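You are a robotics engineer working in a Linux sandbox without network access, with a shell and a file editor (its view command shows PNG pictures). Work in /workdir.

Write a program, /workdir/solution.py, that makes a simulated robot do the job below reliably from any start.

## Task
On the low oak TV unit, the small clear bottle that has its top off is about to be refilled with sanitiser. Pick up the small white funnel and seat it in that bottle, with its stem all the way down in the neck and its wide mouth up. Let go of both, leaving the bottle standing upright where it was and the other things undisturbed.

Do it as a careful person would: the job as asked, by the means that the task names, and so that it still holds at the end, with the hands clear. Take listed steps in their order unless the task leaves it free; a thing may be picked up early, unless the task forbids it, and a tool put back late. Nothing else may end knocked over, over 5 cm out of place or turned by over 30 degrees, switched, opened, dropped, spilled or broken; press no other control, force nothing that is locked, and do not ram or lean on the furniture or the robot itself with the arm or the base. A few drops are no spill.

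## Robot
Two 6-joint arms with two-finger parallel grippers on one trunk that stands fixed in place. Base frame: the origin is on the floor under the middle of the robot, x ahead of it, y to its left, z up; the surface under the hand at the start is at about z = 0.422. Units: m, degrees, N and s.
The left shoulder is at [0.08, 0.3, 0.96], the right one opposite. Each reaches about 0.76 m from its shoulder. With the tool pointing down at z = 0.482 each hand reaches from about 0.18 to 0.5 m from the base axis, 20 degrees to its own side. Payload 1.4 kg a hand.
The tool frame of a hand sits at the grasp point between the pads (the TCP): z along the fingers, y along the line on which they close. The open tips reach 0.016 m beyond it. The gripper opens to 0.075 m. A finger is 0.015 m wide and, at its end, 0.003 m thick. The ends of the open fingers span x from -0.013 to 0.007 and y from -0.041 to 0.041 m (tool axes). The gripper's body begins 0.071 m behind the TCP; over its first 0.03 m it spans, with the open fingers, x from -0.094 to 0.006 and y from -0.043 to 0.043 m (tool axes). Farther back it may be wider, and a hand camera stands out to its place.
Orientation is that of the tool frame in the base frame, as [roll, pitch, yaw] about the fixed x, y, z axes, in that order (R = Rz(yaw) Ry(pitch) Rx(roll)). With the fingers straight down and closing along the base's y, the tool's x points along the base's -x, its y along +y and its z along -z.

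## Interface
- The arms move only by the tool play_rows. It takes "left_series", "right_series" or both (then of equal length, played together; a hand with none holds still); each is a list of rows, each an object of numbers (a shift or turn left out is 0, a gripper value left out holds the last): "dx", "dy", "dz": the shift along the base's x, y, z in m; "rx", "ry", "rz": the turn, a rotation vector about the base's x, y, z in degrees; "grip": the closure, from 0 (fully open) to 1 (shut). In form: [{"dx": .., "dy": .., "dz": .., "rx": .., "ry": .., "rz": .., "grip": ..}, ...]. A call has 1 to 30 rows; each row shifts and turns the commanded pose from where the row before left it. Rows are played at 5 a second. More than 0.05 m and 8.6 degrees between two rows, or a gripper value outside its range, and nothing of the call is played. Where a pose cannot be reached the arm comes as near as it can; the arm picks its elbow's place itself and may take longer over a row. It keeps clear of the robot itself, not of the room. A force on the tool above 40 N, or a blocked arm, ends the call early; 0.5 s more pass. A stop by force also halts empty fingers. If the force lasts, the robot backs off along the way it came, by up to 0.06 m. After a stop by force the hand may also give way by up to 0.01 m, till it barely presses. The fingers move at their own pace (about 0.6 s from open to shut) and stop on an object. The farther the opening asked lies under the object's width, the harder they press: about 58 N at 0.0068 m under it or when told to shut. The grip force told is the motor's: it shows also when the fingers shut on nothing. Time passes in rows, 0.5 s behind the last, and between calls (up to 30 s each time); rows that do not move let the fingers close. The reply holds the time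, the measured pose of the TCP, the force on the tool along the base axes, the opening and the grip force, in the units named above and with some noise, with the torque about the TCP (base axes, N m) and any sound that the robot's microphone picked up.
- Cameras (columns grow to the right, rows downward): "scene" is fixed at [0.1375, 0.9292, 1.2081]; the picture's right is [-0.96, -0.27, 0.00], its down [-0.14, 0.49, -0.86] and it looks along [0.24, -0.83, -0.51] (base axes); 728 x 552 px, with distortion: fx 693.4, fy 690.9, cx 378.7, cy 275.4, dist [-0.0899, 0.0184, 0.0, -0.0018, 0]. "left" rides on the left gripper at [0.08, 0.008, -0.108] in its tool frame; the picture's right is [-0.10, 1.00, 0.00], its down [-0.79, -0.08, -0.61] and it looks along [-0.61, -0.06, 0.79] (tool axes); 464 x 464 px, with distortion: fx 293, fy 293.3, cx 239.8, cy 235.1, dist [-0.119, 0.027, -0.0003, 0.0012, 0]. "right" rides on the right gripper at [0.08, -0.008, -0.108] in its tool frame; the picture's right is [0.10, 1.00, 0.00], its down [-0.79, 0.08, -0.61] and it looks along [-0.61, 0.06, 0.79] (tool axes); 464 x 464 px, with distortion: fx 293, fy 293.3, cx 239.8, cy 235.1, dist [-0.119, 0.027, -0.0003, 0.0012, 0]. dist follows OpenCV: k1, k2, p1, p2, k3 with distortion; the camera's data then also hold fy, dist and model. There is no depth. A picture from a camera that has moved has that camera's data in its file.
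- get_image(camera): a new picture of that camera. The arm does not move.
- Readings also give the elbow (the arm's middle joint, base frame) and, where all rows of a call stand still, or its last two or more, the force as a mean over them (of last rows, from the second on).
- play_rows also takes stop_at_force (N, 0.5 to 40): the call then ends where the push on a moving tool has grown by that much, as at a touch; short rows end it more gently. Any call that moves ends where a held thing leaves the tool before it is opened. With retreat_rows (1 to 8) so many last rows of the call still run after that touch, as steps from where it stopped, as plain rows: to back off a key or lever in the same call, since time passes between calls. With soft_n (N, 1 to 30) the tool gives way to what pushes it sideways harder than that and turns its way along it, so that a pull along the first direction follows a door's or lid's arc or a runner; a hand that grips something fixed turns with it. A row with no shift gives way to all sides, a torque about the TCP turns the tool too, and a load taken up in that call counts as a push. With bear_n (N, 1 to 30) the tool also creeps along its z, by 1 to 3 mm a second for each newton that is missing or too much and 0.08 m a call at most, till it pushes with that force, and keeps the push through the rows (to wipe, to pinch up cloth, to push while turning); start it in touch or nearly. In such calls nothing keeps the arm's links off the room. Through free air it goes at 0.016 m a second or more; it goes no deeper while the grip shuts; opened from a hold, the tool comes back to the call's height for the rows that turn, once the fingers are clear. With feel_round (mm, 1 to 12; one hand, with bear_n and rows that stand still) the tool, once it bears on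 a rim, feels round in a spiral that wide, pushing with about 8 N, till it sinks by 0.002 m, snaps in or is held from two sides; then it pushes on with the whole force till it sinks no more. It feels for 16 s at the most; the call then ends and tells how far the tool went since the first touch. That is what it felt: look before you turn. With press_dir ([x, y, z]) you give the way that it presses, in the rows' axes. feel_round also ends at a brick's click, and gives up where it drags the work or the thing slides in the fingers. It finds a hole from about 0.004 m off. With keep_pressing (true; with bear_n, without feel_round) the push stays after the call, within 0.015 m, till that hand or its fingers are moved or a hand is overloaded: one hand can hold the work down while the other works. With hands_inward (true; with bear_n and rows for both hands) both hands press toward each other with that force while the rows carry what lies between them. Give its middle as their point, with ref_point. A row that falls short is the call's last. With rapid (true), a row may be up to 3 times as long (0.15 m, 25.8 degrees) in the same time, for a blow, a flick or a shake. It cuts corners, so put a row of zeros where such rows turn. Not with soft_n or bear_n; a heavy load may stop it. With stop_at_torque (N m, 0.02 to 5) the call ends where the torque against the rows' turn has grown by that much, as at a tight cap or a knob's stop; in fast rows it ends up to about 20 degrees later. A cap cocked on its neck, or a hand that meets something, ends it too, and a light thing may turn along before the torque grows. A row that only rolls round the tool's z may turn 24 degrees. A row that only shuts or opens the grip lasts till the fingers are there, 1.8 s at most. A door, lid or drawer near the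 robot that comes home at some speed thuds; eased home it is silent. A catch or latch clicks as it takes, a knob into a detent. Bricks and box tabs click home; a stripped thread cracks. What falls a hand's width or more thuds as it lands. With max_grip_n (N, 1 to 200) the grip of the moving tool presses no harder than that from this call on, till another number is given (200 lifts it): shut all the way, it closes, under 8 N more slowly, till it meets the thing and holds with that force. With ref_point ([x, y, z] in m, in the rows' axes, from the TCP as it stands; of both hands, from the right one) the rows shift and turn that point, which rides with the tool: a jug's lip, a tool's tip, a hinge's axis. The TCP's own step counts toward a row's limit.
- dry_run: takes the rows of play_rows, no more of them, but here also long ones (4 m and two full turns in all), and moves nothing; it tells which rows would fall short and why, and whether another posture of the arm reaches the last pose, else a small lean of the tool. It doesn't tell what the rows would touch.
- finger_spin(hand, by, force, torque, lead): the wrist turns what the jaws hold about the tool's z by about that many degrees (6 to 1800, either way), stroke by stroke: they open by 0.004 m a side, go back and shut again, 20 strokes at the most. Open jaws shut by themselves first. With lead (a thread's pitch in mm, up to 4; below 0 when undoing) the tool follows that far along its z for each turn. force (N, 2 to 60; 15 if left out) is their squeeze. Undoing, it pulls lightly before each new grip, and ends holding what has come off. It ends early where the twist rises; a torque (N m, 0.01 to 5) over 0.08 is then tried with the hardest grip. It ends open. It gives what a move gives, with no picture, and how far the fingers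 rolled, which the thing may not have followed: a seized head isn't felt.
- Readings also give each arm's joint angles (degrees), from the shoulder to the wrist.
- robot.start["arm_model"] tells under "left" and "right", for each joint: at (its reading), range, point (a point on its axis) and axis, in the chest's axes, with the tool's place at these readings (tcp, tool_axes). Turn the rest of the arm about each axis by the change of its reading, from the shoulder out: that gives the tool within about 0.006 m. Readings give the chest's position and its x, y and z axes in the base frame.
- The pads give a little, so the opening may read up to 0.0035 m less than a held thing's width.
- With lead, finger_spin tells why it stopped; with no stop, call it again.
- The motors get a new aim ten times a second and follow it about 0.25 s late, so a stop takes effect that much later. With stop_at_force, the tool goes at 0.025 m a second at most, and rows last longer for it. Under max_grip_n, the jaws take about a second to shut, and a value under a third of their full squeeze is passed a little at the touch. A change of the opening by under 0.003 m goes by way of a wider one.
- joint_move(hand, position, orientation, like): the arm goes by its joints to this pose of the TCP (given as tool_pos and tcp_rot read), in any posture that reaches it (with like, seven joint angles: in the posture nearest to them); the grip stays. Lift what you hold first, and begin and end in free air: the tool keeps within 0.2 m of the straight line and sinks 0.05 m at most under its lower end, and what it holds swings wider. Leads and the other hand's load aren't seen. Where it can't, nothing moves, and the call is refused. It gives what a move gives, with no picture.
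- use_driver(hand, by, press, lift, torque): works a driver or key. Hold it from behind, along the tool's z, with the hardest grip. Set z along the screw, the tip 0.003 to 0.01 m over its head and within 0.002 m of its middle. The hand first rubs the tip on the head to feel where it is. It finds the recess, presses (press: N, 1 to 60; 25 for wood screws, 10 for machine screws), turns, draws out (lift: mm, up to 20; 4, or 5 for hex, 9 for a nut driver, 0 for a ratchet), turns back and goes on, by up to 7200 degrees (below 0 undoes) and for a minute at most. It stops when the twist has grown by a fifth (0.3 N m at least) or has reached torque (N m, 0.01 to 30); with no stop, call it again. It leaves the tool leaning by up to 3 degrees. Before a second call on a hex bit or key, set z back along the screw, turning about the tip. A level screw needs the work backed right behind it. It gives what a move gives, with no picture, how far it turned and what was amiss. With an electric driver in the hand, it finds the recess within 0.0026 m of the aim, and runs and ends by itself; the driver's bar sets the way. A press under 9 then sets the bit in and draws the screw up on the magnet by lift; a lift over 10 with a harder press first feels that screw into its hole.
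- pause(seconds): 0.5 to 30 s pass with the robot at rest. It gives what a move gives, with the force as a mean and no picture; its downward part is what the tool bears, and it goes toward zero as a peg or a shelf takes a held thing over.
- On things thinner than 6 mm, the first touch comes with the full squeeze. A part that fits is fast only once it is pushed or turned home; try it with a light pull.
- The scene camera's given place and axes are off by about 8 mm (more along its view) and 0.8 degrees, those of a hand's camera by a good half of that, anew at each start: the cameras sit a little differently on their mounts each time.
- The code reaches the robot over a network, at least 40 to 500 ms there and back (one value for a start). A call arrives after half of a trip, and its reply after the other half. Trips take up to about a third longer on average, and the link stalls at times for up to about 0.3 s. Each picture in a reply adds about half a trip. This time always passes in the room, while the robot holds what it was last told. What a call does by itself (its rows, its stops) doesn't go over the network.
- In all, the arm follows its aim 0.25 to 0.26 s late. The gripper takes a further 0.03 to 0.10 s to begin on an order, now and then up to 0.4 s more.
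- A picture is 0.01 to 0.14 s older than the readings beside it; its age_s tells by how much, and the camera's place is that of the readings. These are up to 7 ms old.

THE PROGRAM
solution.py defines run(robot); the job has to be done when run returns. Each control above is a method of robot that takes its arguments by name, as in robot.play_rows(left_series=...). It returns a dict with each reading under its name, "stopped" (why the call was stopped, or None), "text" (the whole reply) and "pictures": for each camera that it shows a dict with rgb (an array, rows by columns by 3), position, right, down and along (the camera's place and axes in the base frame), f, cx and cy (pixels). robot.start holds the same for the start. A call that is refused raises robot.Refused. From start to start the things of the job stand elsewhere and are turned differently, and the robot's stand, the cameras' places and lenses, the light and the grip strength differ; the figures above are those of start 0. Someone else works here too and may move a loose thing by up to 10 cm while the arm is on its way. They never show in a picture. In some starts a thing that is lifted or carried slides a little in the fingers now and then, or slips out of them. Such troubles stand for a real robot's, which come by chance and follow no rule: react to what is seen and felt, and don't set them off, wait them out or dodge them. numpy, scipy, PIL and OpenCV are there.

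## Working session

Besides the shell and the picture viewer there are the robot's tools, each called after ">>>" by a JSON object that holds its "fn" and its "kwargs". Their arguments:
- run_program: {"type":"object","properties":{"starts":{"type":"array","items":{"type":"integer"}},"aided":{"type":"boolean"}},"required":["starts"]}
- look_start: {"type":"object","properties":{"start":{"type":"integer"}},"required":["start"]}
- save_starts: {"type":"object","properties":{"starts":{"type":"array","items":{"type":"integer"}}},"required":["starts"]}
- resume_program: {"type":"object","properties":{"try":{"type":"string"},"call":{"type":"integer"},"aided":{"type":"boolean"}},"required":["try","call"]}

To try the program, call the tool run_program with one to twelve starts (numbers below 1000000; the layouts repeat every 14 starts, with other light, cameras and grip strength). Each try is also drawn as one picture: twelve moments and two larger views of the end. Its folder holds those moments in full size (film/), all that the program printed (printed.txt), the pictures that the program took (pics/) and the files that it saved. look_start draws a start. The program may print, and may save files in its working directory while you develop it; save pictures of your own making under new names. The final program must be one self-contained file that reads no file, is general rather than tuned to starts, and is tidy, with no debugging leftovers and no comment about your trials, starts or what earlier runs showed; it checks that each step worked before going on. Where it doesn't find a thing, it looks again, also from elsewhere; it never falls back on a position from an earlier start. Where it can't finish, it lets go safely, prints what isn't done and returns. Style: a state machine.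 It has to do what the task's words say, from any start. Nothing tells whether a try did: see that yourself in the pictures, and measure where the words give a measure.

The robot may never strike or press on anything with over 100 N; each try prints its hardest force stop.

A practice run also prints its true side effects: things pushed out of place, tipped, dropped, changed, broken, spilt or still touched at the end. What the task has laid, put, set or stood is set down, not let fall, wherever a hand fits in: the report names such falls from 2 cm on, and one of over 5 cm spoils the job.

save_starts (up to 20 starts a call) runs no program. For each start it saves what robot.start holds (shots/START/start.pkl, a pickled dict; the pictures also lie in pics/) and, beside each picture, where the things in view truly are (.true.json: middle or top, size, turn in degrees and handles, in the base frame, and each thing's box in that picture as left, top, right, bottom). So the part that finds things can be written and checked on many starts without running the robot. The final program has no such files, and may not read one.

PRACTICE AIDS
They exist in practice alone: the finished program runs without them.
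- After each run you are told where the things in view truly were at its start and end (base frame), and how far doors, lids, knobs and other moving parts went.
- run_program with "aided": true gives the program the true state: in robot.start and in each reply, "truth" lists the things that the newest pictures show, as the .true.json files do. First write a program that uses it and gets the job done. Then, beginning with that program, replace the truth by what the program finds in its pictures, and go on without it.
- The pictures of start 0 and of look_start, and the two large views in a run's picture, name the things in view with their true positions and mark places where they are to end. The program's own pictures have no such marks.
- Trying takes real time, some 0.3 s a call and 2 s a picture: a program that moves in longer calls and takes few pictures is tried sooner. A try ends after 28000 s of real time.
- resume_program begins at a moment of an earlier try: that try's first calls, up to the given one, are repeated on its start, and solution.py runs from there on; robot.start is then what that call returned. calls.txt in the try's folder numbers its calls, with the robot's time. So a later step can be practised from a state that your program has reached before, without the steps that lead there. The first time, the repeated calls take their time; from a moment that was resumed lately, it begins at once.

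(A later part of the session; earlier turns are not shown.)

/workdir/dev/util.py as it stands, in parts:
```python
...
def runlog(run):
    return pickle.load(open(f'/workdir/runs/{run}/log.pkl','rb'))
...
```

```bash
cd /workdir/dev; awk '/^== enter call 115/{p=1} /^== carry call 148/{p=0} p' ../runs/036_start81/trace.txt | grep -E "^==|follow|enter miss" | cut -c1-170; python3 - <<'E'
from replay import *
L=runlog('036_start81')
for n in list(range(40,62))+list(range(112,149)):
    name,k,r=L['log'][n-1]
    if name=='play_rows': print(n,len(k['right_series']),r['right_joint angles'],r['right_tool_pos'],r['right_force'])
E
```

```text
== enter call 115 t=304 right [624.6 -123.2 572.8] gap 44.6 held [0.5 0.2 7.3]<yaw -178 tilt 132>
  enter miss [10.3 -1.2] height 13.7
  follow move [5.9 3.8 -5.8] miss [2.9 -0.2 1.0] jm [-0.1 1.4 -3.1 1.7 -0.3 0.2] lag [-0.1 -0.6 2.8 -2.2 0.6 -0.6]
  enter miss [-0.9 -1.6] height 9.1
  follow move [-1.7 0.2 -1.3] miss [-6.4 -3.0 -6.1] jm [-0.1 -0.2 1.5 -0.0 0.4 -0.6] lag [-0.0 0.0 0.0 0.0 0.3 -0.1]
  enter miss [3.1 0.7] height 1.3
== withdraw call 119 t=309 right [623.9 -122.1 560.4] gap 44.6 held [0.6 0.3 7.1]<yaw -178 tilt 132>
  follow move [0.5 0.4 12.7] miss [-3.7 -1.7 -5.7] jm [-0.0 0.3 0.6 -0.3 0.2 0.0] lag [0.2 -1.1 -0.2 0.8 -0.5 0.3]
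== enter call 121 t=311 right [619.7 -123.0 567.4] gap 44.6 held [0.8 0.3 7.1]<yaw -178 tilt 132>
  enter miss [11.0 2.0] height 6.7
  follow move [12.7 3.3 1.4] miss [0.5 0.3 -2.5] jm [0.0 1.1 -1.6 0.4 -0.1 0.2] lag [-0.2 -0.3 1.3 -0.9 0.4 -0.6]
  enter miss [-1.0 2.6] height 6.7
  follow move [0.1 -1.4 0.4] miss [-0.3 -0.3 -0.8] jm [-0.1 0.1 -0.2 0.1 0.3 -0.4] lag [-0.2 -0.1 0.7 -0.4 -0.3 -0.2]
  enter miss [0.9 2.1] height 6.8
  follow move [1.8 -0.4 1.4] miss [2.9 1.1 1.9] jm [-0.1 1.9 -4.7 3.0 0.2 -0.0] lag [-0.2 -1.9 4.8 -3.3 -0.4 -0.4]
  enter miss [-0.1 1.1] height 10.0
  follow move [-0.2 -0.7 -0.6] miss [3.6 0.3 2.0] jm [-0.1 1.5 -3.4 1.4 -0.2 -0.1] lag [-0.2 -2.2 4.9 -2.9 -0.2 -0.3]
  enter miss [-0.6 -0.9] height 11.3
  follow move [-2.4 -0.5 -3.0] miss [-3.0 -2.4 -4.8] jm [-0.1 0.7 -0.6 0.6 0.0 -0.1] lag [-0.1 -1.1 2.1 -1.4 -0.0 -0.2]
  enter miss [0.9 -0.5] height 3.0
  follow move [2.0 1.2 2.3] miss [1.8 0.5 1.3] jm [-0.0 0.6 -1.4 0.5 -0.1 -0.1] lag [-0.2 -1.5 2.8 -1.6 0.1 -0.2]
  enter miss [3.7 0.9] height 8.8
  follow move [3.3 0.3 -1.0] miss [2.7 1.3 1.0] jm [0.0 2.0 -4.3 1.8 0.0 -0.1] lag [-0.2 -1.2 4.0 -2.2 0.3 -0.3]
  enter miss [-1.5 2.4] height 9.9
  follow move [-1.0 -1.8 -0.8] miss [-3.4 -2.1 -6.6] jm [-0.1 1.7 -2.1 1.0 0.1 -0.2] lag [-0.2 -1.7 3.6 -1.4 -0.1 -0.2]
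  enter miss [-2.0 -0.4] height 0.8
  follow move [-1.9 -0.8 -3.0] miss [3.0 0.9 2.9] jm [0.0 0.8 -2.1 0.8 -0.1 -0.1] lag [-0.2 -0.8 2.3 -0.4 0.0 -0.2]
  enter miss [-3.1 -1.3] height 0.1
== withdraw call 139 t=349 right [634.9 -122.5 557.0] gap 44.5 held [0.4 0.3 7.2]<yaw -177 tilt 132>
  follow move [0.8 0.6 14.0] miss [-3.9 -0.9 -4.1] jm [0.0 1.4 -2.4 2.1 0.1 0.3] lag [0.1 -2.2 2.7 -1.7 -0.4 0.1]
== enter call 141 t=350 right [631.1 -122.5 566.5] gap 44.5 held [0.4 0.2 7.1]<yaw -177 tilt 132>
  enter miss [4.2 -4.6] height 8.0
  follow move [2.0 5.7 -0.1] miss [21.9 9.7 25.5] jm [-0.0 -0.4 -3.2 -1.3 -0.0 -0.1] lag [0.2 1.2 2.8 0.9 0.3 -0.0]
== withdraw call 143 t=353 right [654.6 -106.7 590.7] gap 44.6 held [-0.3 0.1 6.5]<yaw -174 tilt 132>
  follow move [0.2 0.1 3.0] miss [11.9 5.0 21.9] jm [-0.1 -0.7 -3.0 1.7 0.0 0.3] lag [0.2 -0.1 3.3 -1.2 -0.3 0.1]
== recover call 145 t=362 right [664.0 -102.2 613.6] gap 44.6 held [-0.3 0.0 6.6]<yaw -174 tilt 133>
  follow move [-0.1 -0.1 35.1] miss [-0.1 0.3 0.8] jm [0.1 1.9 -4.0 2.4 -0.2 0.2] lag [0.1 -2.7 4.4 -1.9 -0.1 0.2]
  follow move [-23.8 9.7 54.6] miss [-2.9 -1.1 -6.5] jm [-0.0 0.4 0.4 -0.1 0.3 -0.1] lag [0.2 -1.2 -0.1 0.6 -0.6 0.4]
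== choose call 148 t=370 right [630.4 -96.9 685.5] gap 44.3 held [-0.3 0.0 6.6]<yaw -174 tilt 133>
40 16 [24.2, 92.7, 0.0, 50.1, 2.0, 122.5, 34.8] [0.6183, -0.1244, 0.5817] [-4.8, -2.4, 3.7]
42 8 [23.8, 98.2, 0.0, 40.7, 7.8, 121.5, 35.7] [0.6203, -0.1237, 0.5663] [-5.6, -2.7, 4.3]
44 8 [23.7, 101.3, 0.0, 36.0, 7.7, 120.9, 35.1] [0.6268, -0.1209, 0.5598] [-5.9, -3.1, 4.4]
46 3 [23.7, 101.4, 0.0, 36.6, 6.2, 121.0, 35.0] [0.6287, -0.1201, 0.5592] [-4.7, -0.9, 3.6]
48 3 [23.7, 101.4, 0.0, 36.3, 6.7, 121.0, 34.9] [0.6276, -0.1206, 0.5585] [-2.9, -0.2, 2.7]
50 3 [23.7, 101.3, 0.0, 36.9, 6.3, 121.0, 34.9] [0.6266, -0.1212, 0.558] [-1.8, -1.6, 0.9]
52 3 [23.7, 101.9, 0.0, 36.5, 6.9, 120.9, 34.9] [0.6235, -0.1231, 0.5534] [-2.1, -1.1, 2.4]
54 3 [23.6, 101.9, 0.0, 36.8, 6.5, 121.0, 34.8] [0.6224, -0.1235, 0.5516] [-2.8, -1.4, 4.1]
56 3 [23.6, 102.1, 0.0, 36.5, 6.6, 121.0, 34.8] [0.6225, -0.1235, 0.5512] [-5.4, -2.8, 5.1]
58 3 [23.6, 102.2, 0.0, 36.8, 6.2, 121.0, 34.8] [0.6224, -0.1241, 0.5501] [-3.5, -2.3, 4.1]
60 4 [23.8, 99.9, 0.0, 39.7, 7.0, 121.1, 35.2] [0.6179, -0.125, 0.5561] [3.4, 0.6, -4.4]
112 21 [23.9, 95.5, 0.0, 40.4, 12.0, 123.7, 36.3] [0.6254, -0.1263, 0.59] [-12.7, -6.0, 7.3]
114 5 [24.2, 99.5, 0.0, 36.2, 11.2, 123.8, 36.3] [0.6256, -0.1237, 0.5732] [-3.2, -2.3, 2.9]
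116 7 [24.2, 103.4, 0.0, 29.9, 11.8, 123.6, 36.2] [0.6334, -0.1196, 0.568] [0.2, -0.1, 0.7]
118 3 [24.2, 103.0, 0.0, 31.9, 11.9, 123.0, 35.7] [0.6246, -0.1223, 0.5604] [-3.7, -1.2, 1.7]
120 4 [24.3, 100.5, 0.0, 35.0, 12.8, 123.3, 36.2] [0.6207, -0.1234, 0.5675] [3.2, 0.1, -4.3]
122 8 [24.0, 103.7, 0.0, 29.3, 12.2, 122.5, 35.4] [0.6329, -0.1194, 0.5663] [4.8, 2.6, -3.4]
124 3 [24.0, 103.6, 0.0, 29.6, 12.1, 122.8, 35.1] [0.6318, -0.1207, 0.5657] [-1.1, -0.1, 1.1]
126 3 [24.0, 105.0, 0.0, 26.1, 14.0, 123.0, 35.1] [0.6358, -0.1196, 0.5687] [3.6, 1.6, -1.7]
128 3 [24.0, 106.4, 0.0, 23.2, 15.1, 123.4, 35.1] [0.6385, -0.12, 0.5697] [3.1, 0.5, -2.0]
130 3 [23.9, 106.8, 0.0, 23.8, 15.3, 123.3, 35.1] [0.6323, -0.1228, 0.5616] [0.0, 0.2, -0.4]
132 3 [23.9, 107.1, 0.0, 22.6, 15.7, 123.3, 35.1] [0.6354, -0.121, 0.5649] [2.3, 0.9, -1.1]
134 4 [23.9, 109.3, 0.0, 18.6, 16.0, 123.0, 34.8] [0.6406, -0.1191, 0.5649] [-4.4, -1.2, 3.7]
136 3 [23.8, 109.6, 0.0, 19.6, 15.6, 123.4, 34.6] [0.6356, -0.1229, 0.5574] [0.2, 1.0, -0.7]
138 3 [23.9, 109.2, 0.0, 20.5, 14.8, 123.5, 34.7] [0.6356, -0.1227, 0.5571] [1.5, -0.1, -0.1]
140 4 [24.1, 107.8, 0.0, 20.1, 19.2, 123.9, 35.4] [0.6318, -0.1227, 0.5669] [2.7, 0.0, -3.0]
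142 4 [24.5, 108.0, 0.0, 16.1, 17.1, 123.7, 35.4] [0.655, -0.1071, 0.5918] [-0.2, -1.8, 5.4]
144 3 [24.5, 106.0, 0.0, 15.4, 18.0, 123.9, 35.9] [0.6667, -0.1016, 0.6156] [-2.3, -1.4, 2.9]
146 6 [24.6, 107.4, 0.0, 15.0, 19.1, 123.9, 35.9] [0.6574, -0.1057, 0.6015] [-1.1, 0.6, 0.8]
147 7 [24.9, 102.8, 0.0, 14.8, 27.1, 125.4, 37.2] [0.6572, -0.1055, 0.6374] [0.3, -1.4, -1.7]
148 11 [27.1, 94.8, 0.0, 17.4, 41.9, 128.1, 42.1] [0.6304, -0.0969, 0.6855] [2.6, 0.1, -3.1]
```

```bash
cd /workdir && ls src dev runs | head -120 && wc -l src/*.py
```

```text
dev:
build.py
calib.py
common.py
core.py
ed.py
exp1.py
exp2.py
exp3.py
exp4.py
exp5.py
exp6.py
exp7.py
hook.py
keep.sh
kin.py
lint.py
mont.py
moves.sh
old
plot.py
replay.py
resume.py
sum.sh
t_body.py
t_cov.py
t_cov2.py
t_cov3.py
t_cov4.py
t_cov5.py
t_cov6.py
t_exp2.py
t_exp5.py
t_far.py
t_follow.py
t_held.py
t_hold.py
t_lying.py
t_lying2.py
t_map.py
t_miss.py
t_miss2.py
t_moves.py
t_opts.py
t_plan.py
t_plan2.py
t_push.py
t_reach.py
t_room.py
t_scale.py
t_seq.py
t_show.py
t_small.py
t_te.py
t_tilt.py
t_tilt2.py
t_tmp.py
t_torque.py
t_tug.py
t_vis.py
t_why.py
t_why2.py
util.py
v_room.py
vis.py

runs:
002_start0
003_start0
004_start0
005_start0
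006_start0
006_start1
006_start4
006_start5
006_start6
006_start7
007_start0
008_start0
008_start10
008_start12
008_start13
008_start2
008_start6
009_start10
009_start11
009_start13
009_start3
009_start6
009_start9
010_start11
010_start14
010_start15
010_start16
010_start18
010_start19
010_start21
010_start8
011_start16
011_start23
011_start26
011_start27
011_start30
011_start39
011_start41
011_start6
012_start2
013_start2
014_start16
014_start27
014_start39
014_start6
015_start16
015_start17
015_start20
015_start22
015_start25
015_start27
015_start39
015_start6
   80 src/a_head.py
  231 src/b_vision.py
   89 src/c_scan.py
  296 src/d_arm.py
  106 src/e_room.py
  196 src/f_plan.py
  530 src/g_job.py
 1528 total
```

```bash
cd /workdir && cat src/g_job.py
```

```text
# ---------------------------------------------------------------- the job

# Where each hand looks over the table from, as (x, y, z, heading, tilt); it waits at the first.
LOOKOUTS = {
    "left": [(0.31, 0.33, 0.80, -35, 0), (0.42, 0.10, 0.78, -20, 5), (0.33, 0.02, 0.78, 0, -8)],
    "right": [(0.28, -0.30, 0.80, 40, 0), (0.36, -0.10, 0.78, 25, 0), (0.46, -0.02, 0.78, 20, 10)],
}
FAINT, SURE, PLAIN = 0.35, 0.55, 0.8  # shares of a fitted outline that the picture shows
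FULL_DEPTH = FUNNEL_HEIGHT - SEAT  # of a seated funnel's tip in the neck
HOVER = 0.008  # how far over the neck the stem's tip is centred
AIM_OFF = (0.0, 0.0, 0.0015, -0.0015, 0.0)  # tried in turn, away from the camera, whose distances are least sure
RANGE_BIAS = -0.0005  # beside the white funnel, the clear bottle looks a little nearer than it is
# Heights to travel at, each with the clearance that it must gain to be chosen. The lowest relies on the map.
TRAVEL_HEIGHTS = ((0.55, 0.025), (0.61, 0.0), (0.66, 0.002), (0.72, 0.0045), (0.78, 0.007))
MOST_STATES = 120


def lookout(arm, number):
    *pos, heading, tilt = LOOKOUTS[arm.name][number]
    return np.array(pos), Rotation.from_euler("yz", [180 - tilt, heading], degrees=True).as_matrix()


def track(view, shape, expected, rivals=(), hidden_by=None):
    """A thing's pose, about where it is expected or else at a rival guess, and the share of edges that agree."""
    steps = np.arange(-0.009, 0.0091, 0.001)
    shifts = lattice(steps, steps, [0.0]) @ frame_along(unit(expected.pos - view.pos)).T

    def fits_from(guess):
        scores = match(view, shape, guess, shifts, on_wood=False, hidden_by=hidden_by)
        return [fit(view, shape, Pose(guess.pos + shift, guess.axis), 0.008, 5.0, hidden_by, reaches)
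                for shift in (0 * UP, shifts[scores.argmax()]) for reaches in (WIDE_SEARCH, NARROW_SEARCH)]

    fits = fits_from(expected)
    if max(agree for _, agree in fits) < PLAIN:
        fits += [(pose, agree - 0.06) for guess in rivals for pose, agree in fits_from(guess)]
    pose, agree = max(fits, key=lambda f: f[1])
    trace("track", view=view, shape=shape, pose=pose, agree=agree, expected=expected)
    return pose, agree


def swung(funnel, pivot):
    """Poses that the funnel may have swung to round a pivot."""
    steps = np.radians(np.arange(-56, 57, 14))
    swings = turn(lattice(steps, steps, [0.0]) @ frame_along(funnel.axis).T)
    return [Pose(pivot + swing @ (funnel.pos - pivot), swing @ funnel.axis) for swing in swings]


def track_funnel(view, expected, rivals=()):
    """The funnel's pose, if it is about where it is expected or at a rival guess; else None."""
    pose, agree = track(view, FUNNEL, expected, rivals)
    return pose if agree > SURE else None


def track_bottle(view, top, hidden_by):
    """The pose of the upright bottle with its top about there, or None. Its clear neck is easily misjudged."""
    rivals = [Pose(top + UP * rise, UP) for rise in (-0.012, -0.006, 0.006, 0.012)]
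    pose, agree = track(view, BOTTLE, Pose(top, UP), rivals, hidden_by)
    return pose if agree > SURE else None


def search(view, shape, expected, span, hidden_by=None):
    """Fits of a thing on the table within the span of where it is expected, the best first."""
    area = (expected.pos[:2] - span, expected.pos[:2] + span)
    fits = []
    for yaw in [0] if abs(expected.axis[2]) > 0.9 else [-0.25, 0, 0.25]:
        for rise in (-0.012, 0, 0.012):
            stance = Pose(UP * (expected.pos[2] + rise), turn(UP * yaw) @ expected.axis)
            guesses = scan(view, shape, [stance], area, least=0.1, on_wood=False)[:2]
            fits += [fit(view, shape, guess, hidden_by=hidden_by) for _, guess in guesses]
    fits.sort(key=lambda f: -f[1])
    trace("find_near", view=view, shape=shape, pose=fits and fits[0][0], agree=fits[0][1] if fits else 0, expected=expected)
    return fits


def find_funnel(view, expected):
    return next((pose for pose, agree in search(view, FUNNEL, expected, 0.05) if agree > SURE), None)


def find_bottle(view, expected, hidden_by):
    for pose, _ in search(view, BOTTLE, Pose(expected.pos, UP), 0.045, hidden_by)[:3]:
        bottle = track_bottle(view, pose.pos, hidden_by)
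        if bottle and (cap_pinkness(view, bottle) or 0) < PINK:
            return bottle
    return None


def level_by_bottles(arm, view):
    """Square a hand's axes and its view by the small bottles in the picture."""
    guesses = [pose for _, pose in scan(view, BOTTLE, [BOTTLE_STANDING])[:3]]
    fits = [fit(view, BOTTLE, guess, reaches=(3, 2, 1.5, 1.5)) for guess in guesses]
    axes = [pose.axis for pose, agree in fits if agree > 0.5 and degrees_between(pose.axis, UP) < 9]
    arm.level(view, unit(sum(axes, 0.5 * UP)))


def settled(funnel):
    """The funnel in the nearest of the ways in which it can rest on the table."""
    x, y, z = funnel.axis
    stance = STANDING if z > 0.8 else UPSIDE_DOWN if z < -0.5 else lying(np.arctan2(y, x))
    return Pose(funnel.pos * LEVEL + stance.pos, stance.axis)


def is_seated(funnel, bottle):
    offset = funnel.pos - bottle.pos
    beside = length(offset - funnel.axis * (offset @ funnel.axis))
    return offset @ bottle.axis < SEAT + 0.006 and beside < 0.008 and degrees_between(funnel.axis, bottle.axis) < 15


class Job:
    """The state machine. Each state is a method that gives the next state."""

    def __init__(self, robot):
        self.robot = robot
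        self.arms = [Arm(robot, "left"), Arm(robot, "right")]
        self.arm = self.arms[0]  # the one at work
        self.room = None
        self.leg = None
        self.funnel = None  # its pose as the working hand saw it before gripping it
        self.held = None  # its pose in the tool frame while it is gripped
        self.gripped_at = None  # the tool's pose when it gripped
        self.doubted = None  # where the funnel was mapped when the hand last found it elsewhere
        self.dead_ends = 0  # times that no plan was found since the funnel was last moved
        self.failures = []  # legs that went wrong
        self.mouth = None  # where the bottle's mouth was before the stem touched it
        self.missed_entries = 0
        self.range_error = 0.0  # how much too far off the camera takes the neck to be, compared with the stem
        self.obstacle = None  # why the last plan failed
        self.done = False

    def run(self):
        state = self.survey
        for count in range(MOST_STATES + 3):
            trace("state", name=state.__name__, job=self)
            try:
                state = state() if count < MOST_STATES else self.give_up()
            except Stopped:
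                trace("stopped", why=_tb.format_exc()[-200:])
                state = self.rethink
            if state is None or self.done:
                break
        if self.done:
            print("Done: the funnel is seated in the bottle.")
        else:
            print(f"Not done: the funnel is not seated in the bottle, as {self.obstacle or 'too many steps failed'}.")

    # ------------------------------------------------------------ moves

    def travel(self, arm, pos, rot):
        """Go up, across and down, as low as the things on the table allow."""
        if not arm.aim_known:
            arm.settle_aim()
        near = length(pos - arm.pos) < 0.05 and Rotation.from_matrix(rot @ arm.rot.T).magnitude() < 0.3
        if near and arm.move(pos, rot):
            return
        options = []
        for height, dislike in TRAVEL_HEIGHTS:
            start, end = (at_height(p, max(p[2], height)) for p in (arm.pos, pos))
            rise, can_rise = arm.line(start, arm.rot)
            sink, can_sink = arm.line(pos, rot, (end, rot))
            across = np.linspace(rise[-1], sink[0], 20)
            gap = self.room.clearance(*arm.balls(across, OPEN_GAP, self.held)).min() if self.room else height - 0.78
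            options.append((can_rise and can_sink, min(gap, 0.035) - dislike, np.vstack([rise, across, sink])))
        arm.follow(max(options, key=lambda option: option[:2])[2], 0.08 if self.held else 0.12)

    def stand_off(self, pos, rot):
        self.travel(self.arm, pos + STAND_OFF * way_out(rot), rot)

    def park(self, arm):
        self.travel(arm, *lookout(arm, 0))

    def bring(self, hold, target, offset):
        """Move straight till the hold is at the target plus the offset, unless that takes a large turn."""
        arm = self.arm
        fix = turn_onto(arm.rot @ hold.axis, target.axis)
        rot = turn(fix) @ arm.rot
        return length(fix) < np.radians(12) and arm.move(target.pos + offset - rot @ hold.pos, rot)

    def back_off(self):
        arm = self.arm
        if arm.pos[2] < TABLE_Z + 0.19:
            arm.shift(0.035 * UP if self.held else -0.022 * arm.rot @ FINGER_LINE)
            arm.shift(0.06 * way_out(arm.rot))

    def let_go(self):
        self.held = None
        self.arm.set_fingers(self.leg.grip.opening if self.leg else OPEN_GAP)
        self.back_off()
        self.arm.set_fingers(OPEN_GAP)

    # ------------------------------------------------------------ sights

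    def see_held(self, view):
        """Measure anew how the funnel sits in the fingers. A faint outline can only confirm the last measure."""
        expected = self.arm.from_tool(self.held)
        if view.shows(FUNNEL.edges(expected, view.pos, 0.003)[0]).mean() < 0.4:  # hidden by the fingers
            return expected if self.arm.holds_something() else None
        funnel, agree = track(view, FUNNEL, expected, swung(expected, self.arm.pos))
        if agree > SURE:
            self.held = self.arm.to_tool(funnel)
            return funnel
        return expected if agree > FAINT and length(funnel.pos - expected.pos) < 0.004 else None

    def see_neck(self, memory=0.0):
        """Measure funnel and bottle in one picture, keeping a share of the bottle's last distance.

        Tells whether both were found.
        """
        view, before = self.arm.look(), self.room.bottle
        funnel = self.see_held(view)
        bottle = funnel and track_bottle(view, before.pos, funnel)
        if bottle:
            change = self.sight() * ((bottle.pos - before.pos) @ self.sight())
            self.room.bottle = Pose(bottle.pos - memory * change, bottle.axis)
        trace("neck", depth=round(self.depth() * 1000, 1), miss=-self.from_stem(self.neck()), tilt=round(self.tilt(), 1))
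        return bool(bottle)

    def note_funnel(self, view, funnel):
        """Keep the funnel's pose, and square the hand's axes by the way it rests on the table."""
        if on_table(funnel):
            funnel = self.arm.level(view, funnel.axis, settled(funnel).axis)(funnel)
            self.arm.table_error = (funnel.pos - settled(funnel).pos)[2]
        self.funnel, self.room.funnel = funnel, settled(funnel) if on_table(funnel) else funnel

    def sight(self):
        return unit(self.room.bottle.pos - self.arm.pos - self.arm.rot @ self.arm.camera_pos)

    def neck(self):
        """The middle of the bottle's mouth."""
        return self.room.bottle.pos - self.range_error * self.sight()

    def depth(self):
        """How far the held funnel's tip is below the top of the neck."""
        funnel = self.arm.from_tool(self.held)
        return (self.neck() - funnel.pos + FUNNEL_HEIGHT * funnel.axis) @ self.room.bottle.axis

    def tilt(self):
        return degrees_between(self.arm.rot @ self.held.axis, self.room.bottle.axis)

    def stem(self, rise=None):
        """A point on the held funnel's stem in the tool frame: so far over its tip, else the nearest to the neck."""
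        return self.held.pos - self.held.axis * (FUNNEL_HEIGHT - (max(self.depth(), 0) if rise is None else rise))

    def from_stem(self, point, rise=None):
        """The way from that point of the stem to another."""
        return point - self.arm.pos - self.arm.rot @ self.stem(rise)

    def stem_is_inside(self):
        return self.depth() > 0.003 and length(self.from_stem(self.neck()) * LEVEL) < 0.006

    # ------------------------------------------------------------ states

    def survey(self):
        """Look over the table from both hands and the fixed camera."""
        arms = sorted(self.arms, key=lambda arm: arm is not self.arm)
        views = []
        for number in range(2 + min(self.dead_ends, 1)):
            for arm in arms:
                self.travel(arm, *lookout(arm, number))
                views.append(arm.look())
                level_by_bottles(arm, views[-1])
                if number:
                    self.park(arm)
        views.append(View(self.robot.get_image(camera="scene")["pictures"]["scene"]))
        self.room = Room(views)
        for arm in arms:  # after a dead end, hope for more reach till a closer look tells
            arm.table_error = 0.008 * self.dead_ends - 0.005
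        trace("room", room=self.room, views=views)
        return self.choose

    def choose(self):
        """Plan the next leg: which hand, which grip, and where to."""
        room = self.room
        missing = [name for name, thing in (("funnel", room.funnel), ("open bottle", room.bottle), ("wall", room.wall))
                   if not thing]
        holding = (self.arm, self.leg.grip._replace(hold=self.held)) if self.held else ()
        leg = None if missing else plan(room, self.arms, self.failures, *holding)
        trace("plan", leg=leg)
        if not leg:
            self.obstacle = f"the {missing[0]} was not found" if missing else "no hand can take it there"
            self.dead_ends += 1
            return self.give_up if self.dead_ends > 4 else self.put_back if self.held else self.survey
        self.leg, self.obstacle = leg, None
        if leg.arm is not self.arm:
            self.park(self.arm)
            self.arm = leg.arm
        return self.carry if self.held else self.approach

    def approach(self):
        """Bring the open hand near the funnel and find it from there."""
        arm, room = self.arm, self.room
        mapped = room.funnel
        self.stand_off(*best_pose(room, arm, self.leg.grip, mapped))
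        view = arm.look()
        funnel = find_funnel(view, mapped)
        if not funnel:
            return self.survey
        self.note_funnel(view, funnel)
        confirmed = self.doubted is not None and length(mapped.pos - self.doubted) < 0.015
        if length((room.funnel.pos - mapped.pos) * LEVEL) > 0.025 and not confirmed:
            self.doubted = mapped.pos
            return self.survey
        room.shift(room.funnel.pos - mapped.pos)
        return self.reach

    def reach(self):
        """Bring the fingers round the funnel, looking on the way."""
        arm, room = self.arm, self.room
        leg = plan(room, self.arms, self.failures, arm)
        trace("plan", leg=leg)
        if not leg:
            return self.choose
        self.leg = leg
        pos, rot = best_pose(room, arm, leg.grip, room.funnel)
        self.stand_off(pos, rot)
        arm.set_fingers(leg.grip.opening)
        back = -rot @ FINGER_LINE
        for offset in (STAND_OFF * way_out(rot), 0.05 * way_out(rot), 0.022 * back, 0 * back):
            moved = any(self.bring(leg.grip.hold, self.funnel, offset + short * back) for short in (0, 0.002, 0.004))
            view = arm.look()
            funnel = moved and track_funnel(view, self.funnel)
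            if not funnel:
                return self.recover if moved else self.rethink
            self.note_funnel(view, funnel)
        return self.grip

    def grip(self):
        """Centre the fingers on the funnel, close them lightly, lift it and see that it comes along."""
        arm, hold = self.arm, self.leg.grip.hold
        for _ in range(4):
            miss = arm.to_tool(self.funnel).pos - hold.pos
            trace("grip", miss=miss)
            if np.all(np.abs(miss) < [0.0025, 0.0012, 0.003]):
                break
            if abs(miss[2]) > 0.003:
                arm.shift(arm.rot @ miss, hold.pos, 0.02)
            arm.trim(hold.pos, self.funnel.pos, arm.rot[:, :2], 0.0008)
            self.funnel = track_funnel(arm.look(), self.funnel) or self.funnel
        if length(arm.to_tool(self.funnel).pos - hold.pos) > 0.008:
            return self.rethink
        self.held, self.gripped_at = arm.to_tool(self.funnel), (arm.pos, arm.rot)
        arm.shut()
        trace("shut", gap=arm.gap)
        if not arm.holds_something():
            return self.rethink
        if self.leg.is_tug:
            return self.tug
        arm.shift(UP * 0.02)
        if not (arm.holds_something() and self.see_held(arm.look())):
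            arm.move(*self.gripped_at)
            self.held = None
            return self.rethink
        self.dead_ends = 0
        return self.carry if degrees_between(self.held.axis, hold.axis) < 12 else self.choose

    def tug(self):
        """Slide the funnel in from the edge of reach, to where it can be gripped well."""
        moved = self.arm.shift((self.leg.target.pos - self.room.funnel.pos) * LEVEL + 0.004 * UP)
        if not (moved and self.arm.holds_something()):
            self.held = None
            return self.rethink
        self.dead_ends = 0
        self.let_go()
        return self.survey

    def carry(self):
        """Take the funnel to just before its target, and look at both from there."""
        arm, room = self.arm, self.room
        target = self.leg.target if on_table(self.leg.target) else seated_in(room.bottle)
        goal = best_pose(room, arm, self.leg.grip._replace(hold=self.held), target)
        if goal is None:
            return self.choose
        self.stand_off(*goal)
        view = arm.look()
        funnel = self.see_held(view)
        if not funnel:
            return self.put_back if arm.holds_something() else self.recover
        if on_table(target):
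            level_by_bottles(arm, view)
            return self.set_down
        bottle = find_bottle(view, room.bottle, funnel)
        if not bottle and arm.shift(-0.03 * way_out(arm.rot)):
            view = arm.look()
            bottle = find_bottle(view, room.bottle, self.see_held(view) or funnel)
        if not bottle:
            return self.put_back
        bottle = arm.level(view, bottle.axis)(bottle)
        elsewhere = length((bottle.pos - room.bottle.pos) * LEVEL) > 0.025
        room.bottle, self.range_error = bottle, RANGE_BIAS
        return self.choose if elsewhere else self.align

    def align(self):
        """Hold the funnel upright, a finger's width over the neck."""
        for depth in (-0.03, -0.014, -0.014, -0.014):
            if not (self.bring(self.held, seated_in(self.room.bottle), UP * (FULL_DEPTH - depth)) and self.see_neck()):
                return self.recover
            if depth > -0.02 and self.tilt() < 3:
                break
        return self.enter

    def enter(self):
        """Steer the stem's tip into the neck, a few millimetres for each picture.

        The shoulder sticks the most, so the tip is first put on the arc along which the shoulder lowers it.
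        """
        arm, pushed_from, on_rim = self.arm, [], False
        self.mouth = self.neck()
        for step in range(25):
            tip, height = self.stem(0), -self.depth()
            way = unit(arm.levers(arm.joints, tip)[0][1])
            across = frame_along(way)[:, :2]
            aside = unit(self.sight() * LEVEL) * AIM_OFF[self.missed_entries % len(AIM_OFF)]
            miss = self.from_stem(self.neck() + aside - 0.0003 * unit(way * LEVEL), 0)
            off = length(miss @ across)
            trace("enter", miss=miss @ across, height=round(height * 1000, 1))
            stalled = len(pushed_from) > 1 and pushed_from[-2] - height < 0.0009
            on_rim = len(pushed_from) > 3 or (stalled and arm.bears_down())
            if on_rim:
                break
            if height > 0.0015:
                self.mouth = self.neck()
                if off > 0.0035:
                    arm.shift(miss + way * HOVER / way[2], tip, 0.02)
                elif off > 0.0008 + 0.00003 * step:
                    arm.creep(tip, 0.7 * miss, across, height - np.clip(height, HOVER - 0.003, HOVER + 0.001))
                else:
                    arm.creep(tip, 0.7 * miss, across, 0.004)
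            elif off < 0.003:
                arm.creep(tip, 0 * UP, across, 0.003)
                pushed_from.append(height)
            else:
                break
            if not self.see_neck(memory=0.5) or self.tilt() > 7:
                break
            if self.stem_is_inside():
                return self.insert
        if on_rim or len(pushed_from) > 2:
            # The tip has stood on the rim, which tells the neck's true distance.
            steepness = self.sight() @ self.room.bottle.axis
            self.range_error -= np.median(pushed_from[1:]) * steepness / (steepness ** 2 + 0.1)
            self.range_error = np.clip(self.range_error, -0.0035, 0.0035)
            trace("range", error=round(self.range_error * 1000, 1))
        return self.withdraw

    def insert(self):
        """Lower the stem down the neck, seeing at each step that it is inside, and let go at the bottom."""
        arm, last = self.arm, FULL_DEPTH - 0.0015
        for depth in (0.013, last, last, last):
            by = self.from_stem(self.mouth) * LEVEL - UP * (depth - self.depth())
            if not (arm.shift(by, self.stem(), 0.015) and self.see_neck(memory=0.5) and self.stem_is_inside()):
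                break
            if self.depth() > last - 0.002 and length((self.neck() - self.mouth) * LEVEL) < 0.004:
                self.let_go()
                return self.check
            arm.trim(self.stem(), self.mouth, np.eye(3)[:, :2], 0.0018)
        return self.withdraw

    def withdraw(self):
        """Lift the stem clear of the neck, to aim again."""
        self.missed_entries += 1
        self.arm.shift(UP * max(0.014 + self.depth(), 0.003), self.stem())
        self.room.bottle = Pose(self.room.bottle.pos - (self.room.bottle.axis - UP) * BOTTLE_HEIGHT, UP)
        if self.missed_entries % len(AIM_OFF) == 0:
            return self.rethink
        if not self.see_neck():
            return self.recover
        return self.enter if self.tilt() < 4 else self.align

    def set_down(self):
        """Put the funnel on the table, for a new grip or for the other hand."""
        for height in (0.03, 0.008):
            offset = UP * (self.arm.table_error + height)
            if not (self.bring(self.held, self.leg.target, offset) and self.see_held(self.arm.look())):
                return self.put_back if self.arm.holds_something() else self.recover
        self.bring(self.held, self.leg.target, UP * (self.arm.table_error - 0.001))
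        self.let_go()
        return self.survey

    def put_back(self):
        """Put the funnel down where it was picked up, to look again with empty hands."""
        self.failures.append(self.leg)
        pos, rot = self.gripped_at
        self.stand_off(pos, rot)
        for offset in (0.02 * UP, 0 * UP):
            self.arm.move(pos + offset, rot)
        self.let_go()
        return self.survey

    def check(self):
        """See, from up to three places, that the funnel sits deep and upright in the standing bottle."""
        arm, room = self.arm, self.room
        room.funnel = None
        for _ in range(3):
            view = arm.look()
            bottle = find_bottle(view, room.bottle, seated_in(room.bottle))
            funnel = bottle and track_funnel(view, seated_in(bottle), swung(seated_in(bottle), bottle.pos))
            trace("check", funnel=funnel, bottle=bottle)
            if funnel and is_seated(funnel, bottle) and degrees_between(bottle.axis, UP) < 8:
                return self.finish
            room.funnel = funnel or room.funnel
            arm.shift(-0.01 * way_out(arm.rot))
        return self.choose if room.funnel else self.survey

    def rethink(self):
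        """Count a failure against this hand and grip, so that the next plan prefers others."""
        self.failures += [self.leg] if self.leg else []
        return self.recover

    def recover(self):
        """Get clear after a stop or a failed step, and go on with or without the funnel."""
        if self.held and self.arm.holds_something():
            self.back_off()
            return self.choose
        bottle = self.room and self.room.bottle
        at_neck = bottle and length(self.arm.pos - seated_in(bottle).pos) < 0.05
        self.let_go()
        return self.check if at_neck else self.survey

    def finish(self):
        self.done = True
        self.park(self.arm)

    def give_up(self):
        if self.held:
            self.put_back()
        self.park(self.arm)


def run(robot):
    Job(robot).run()
```

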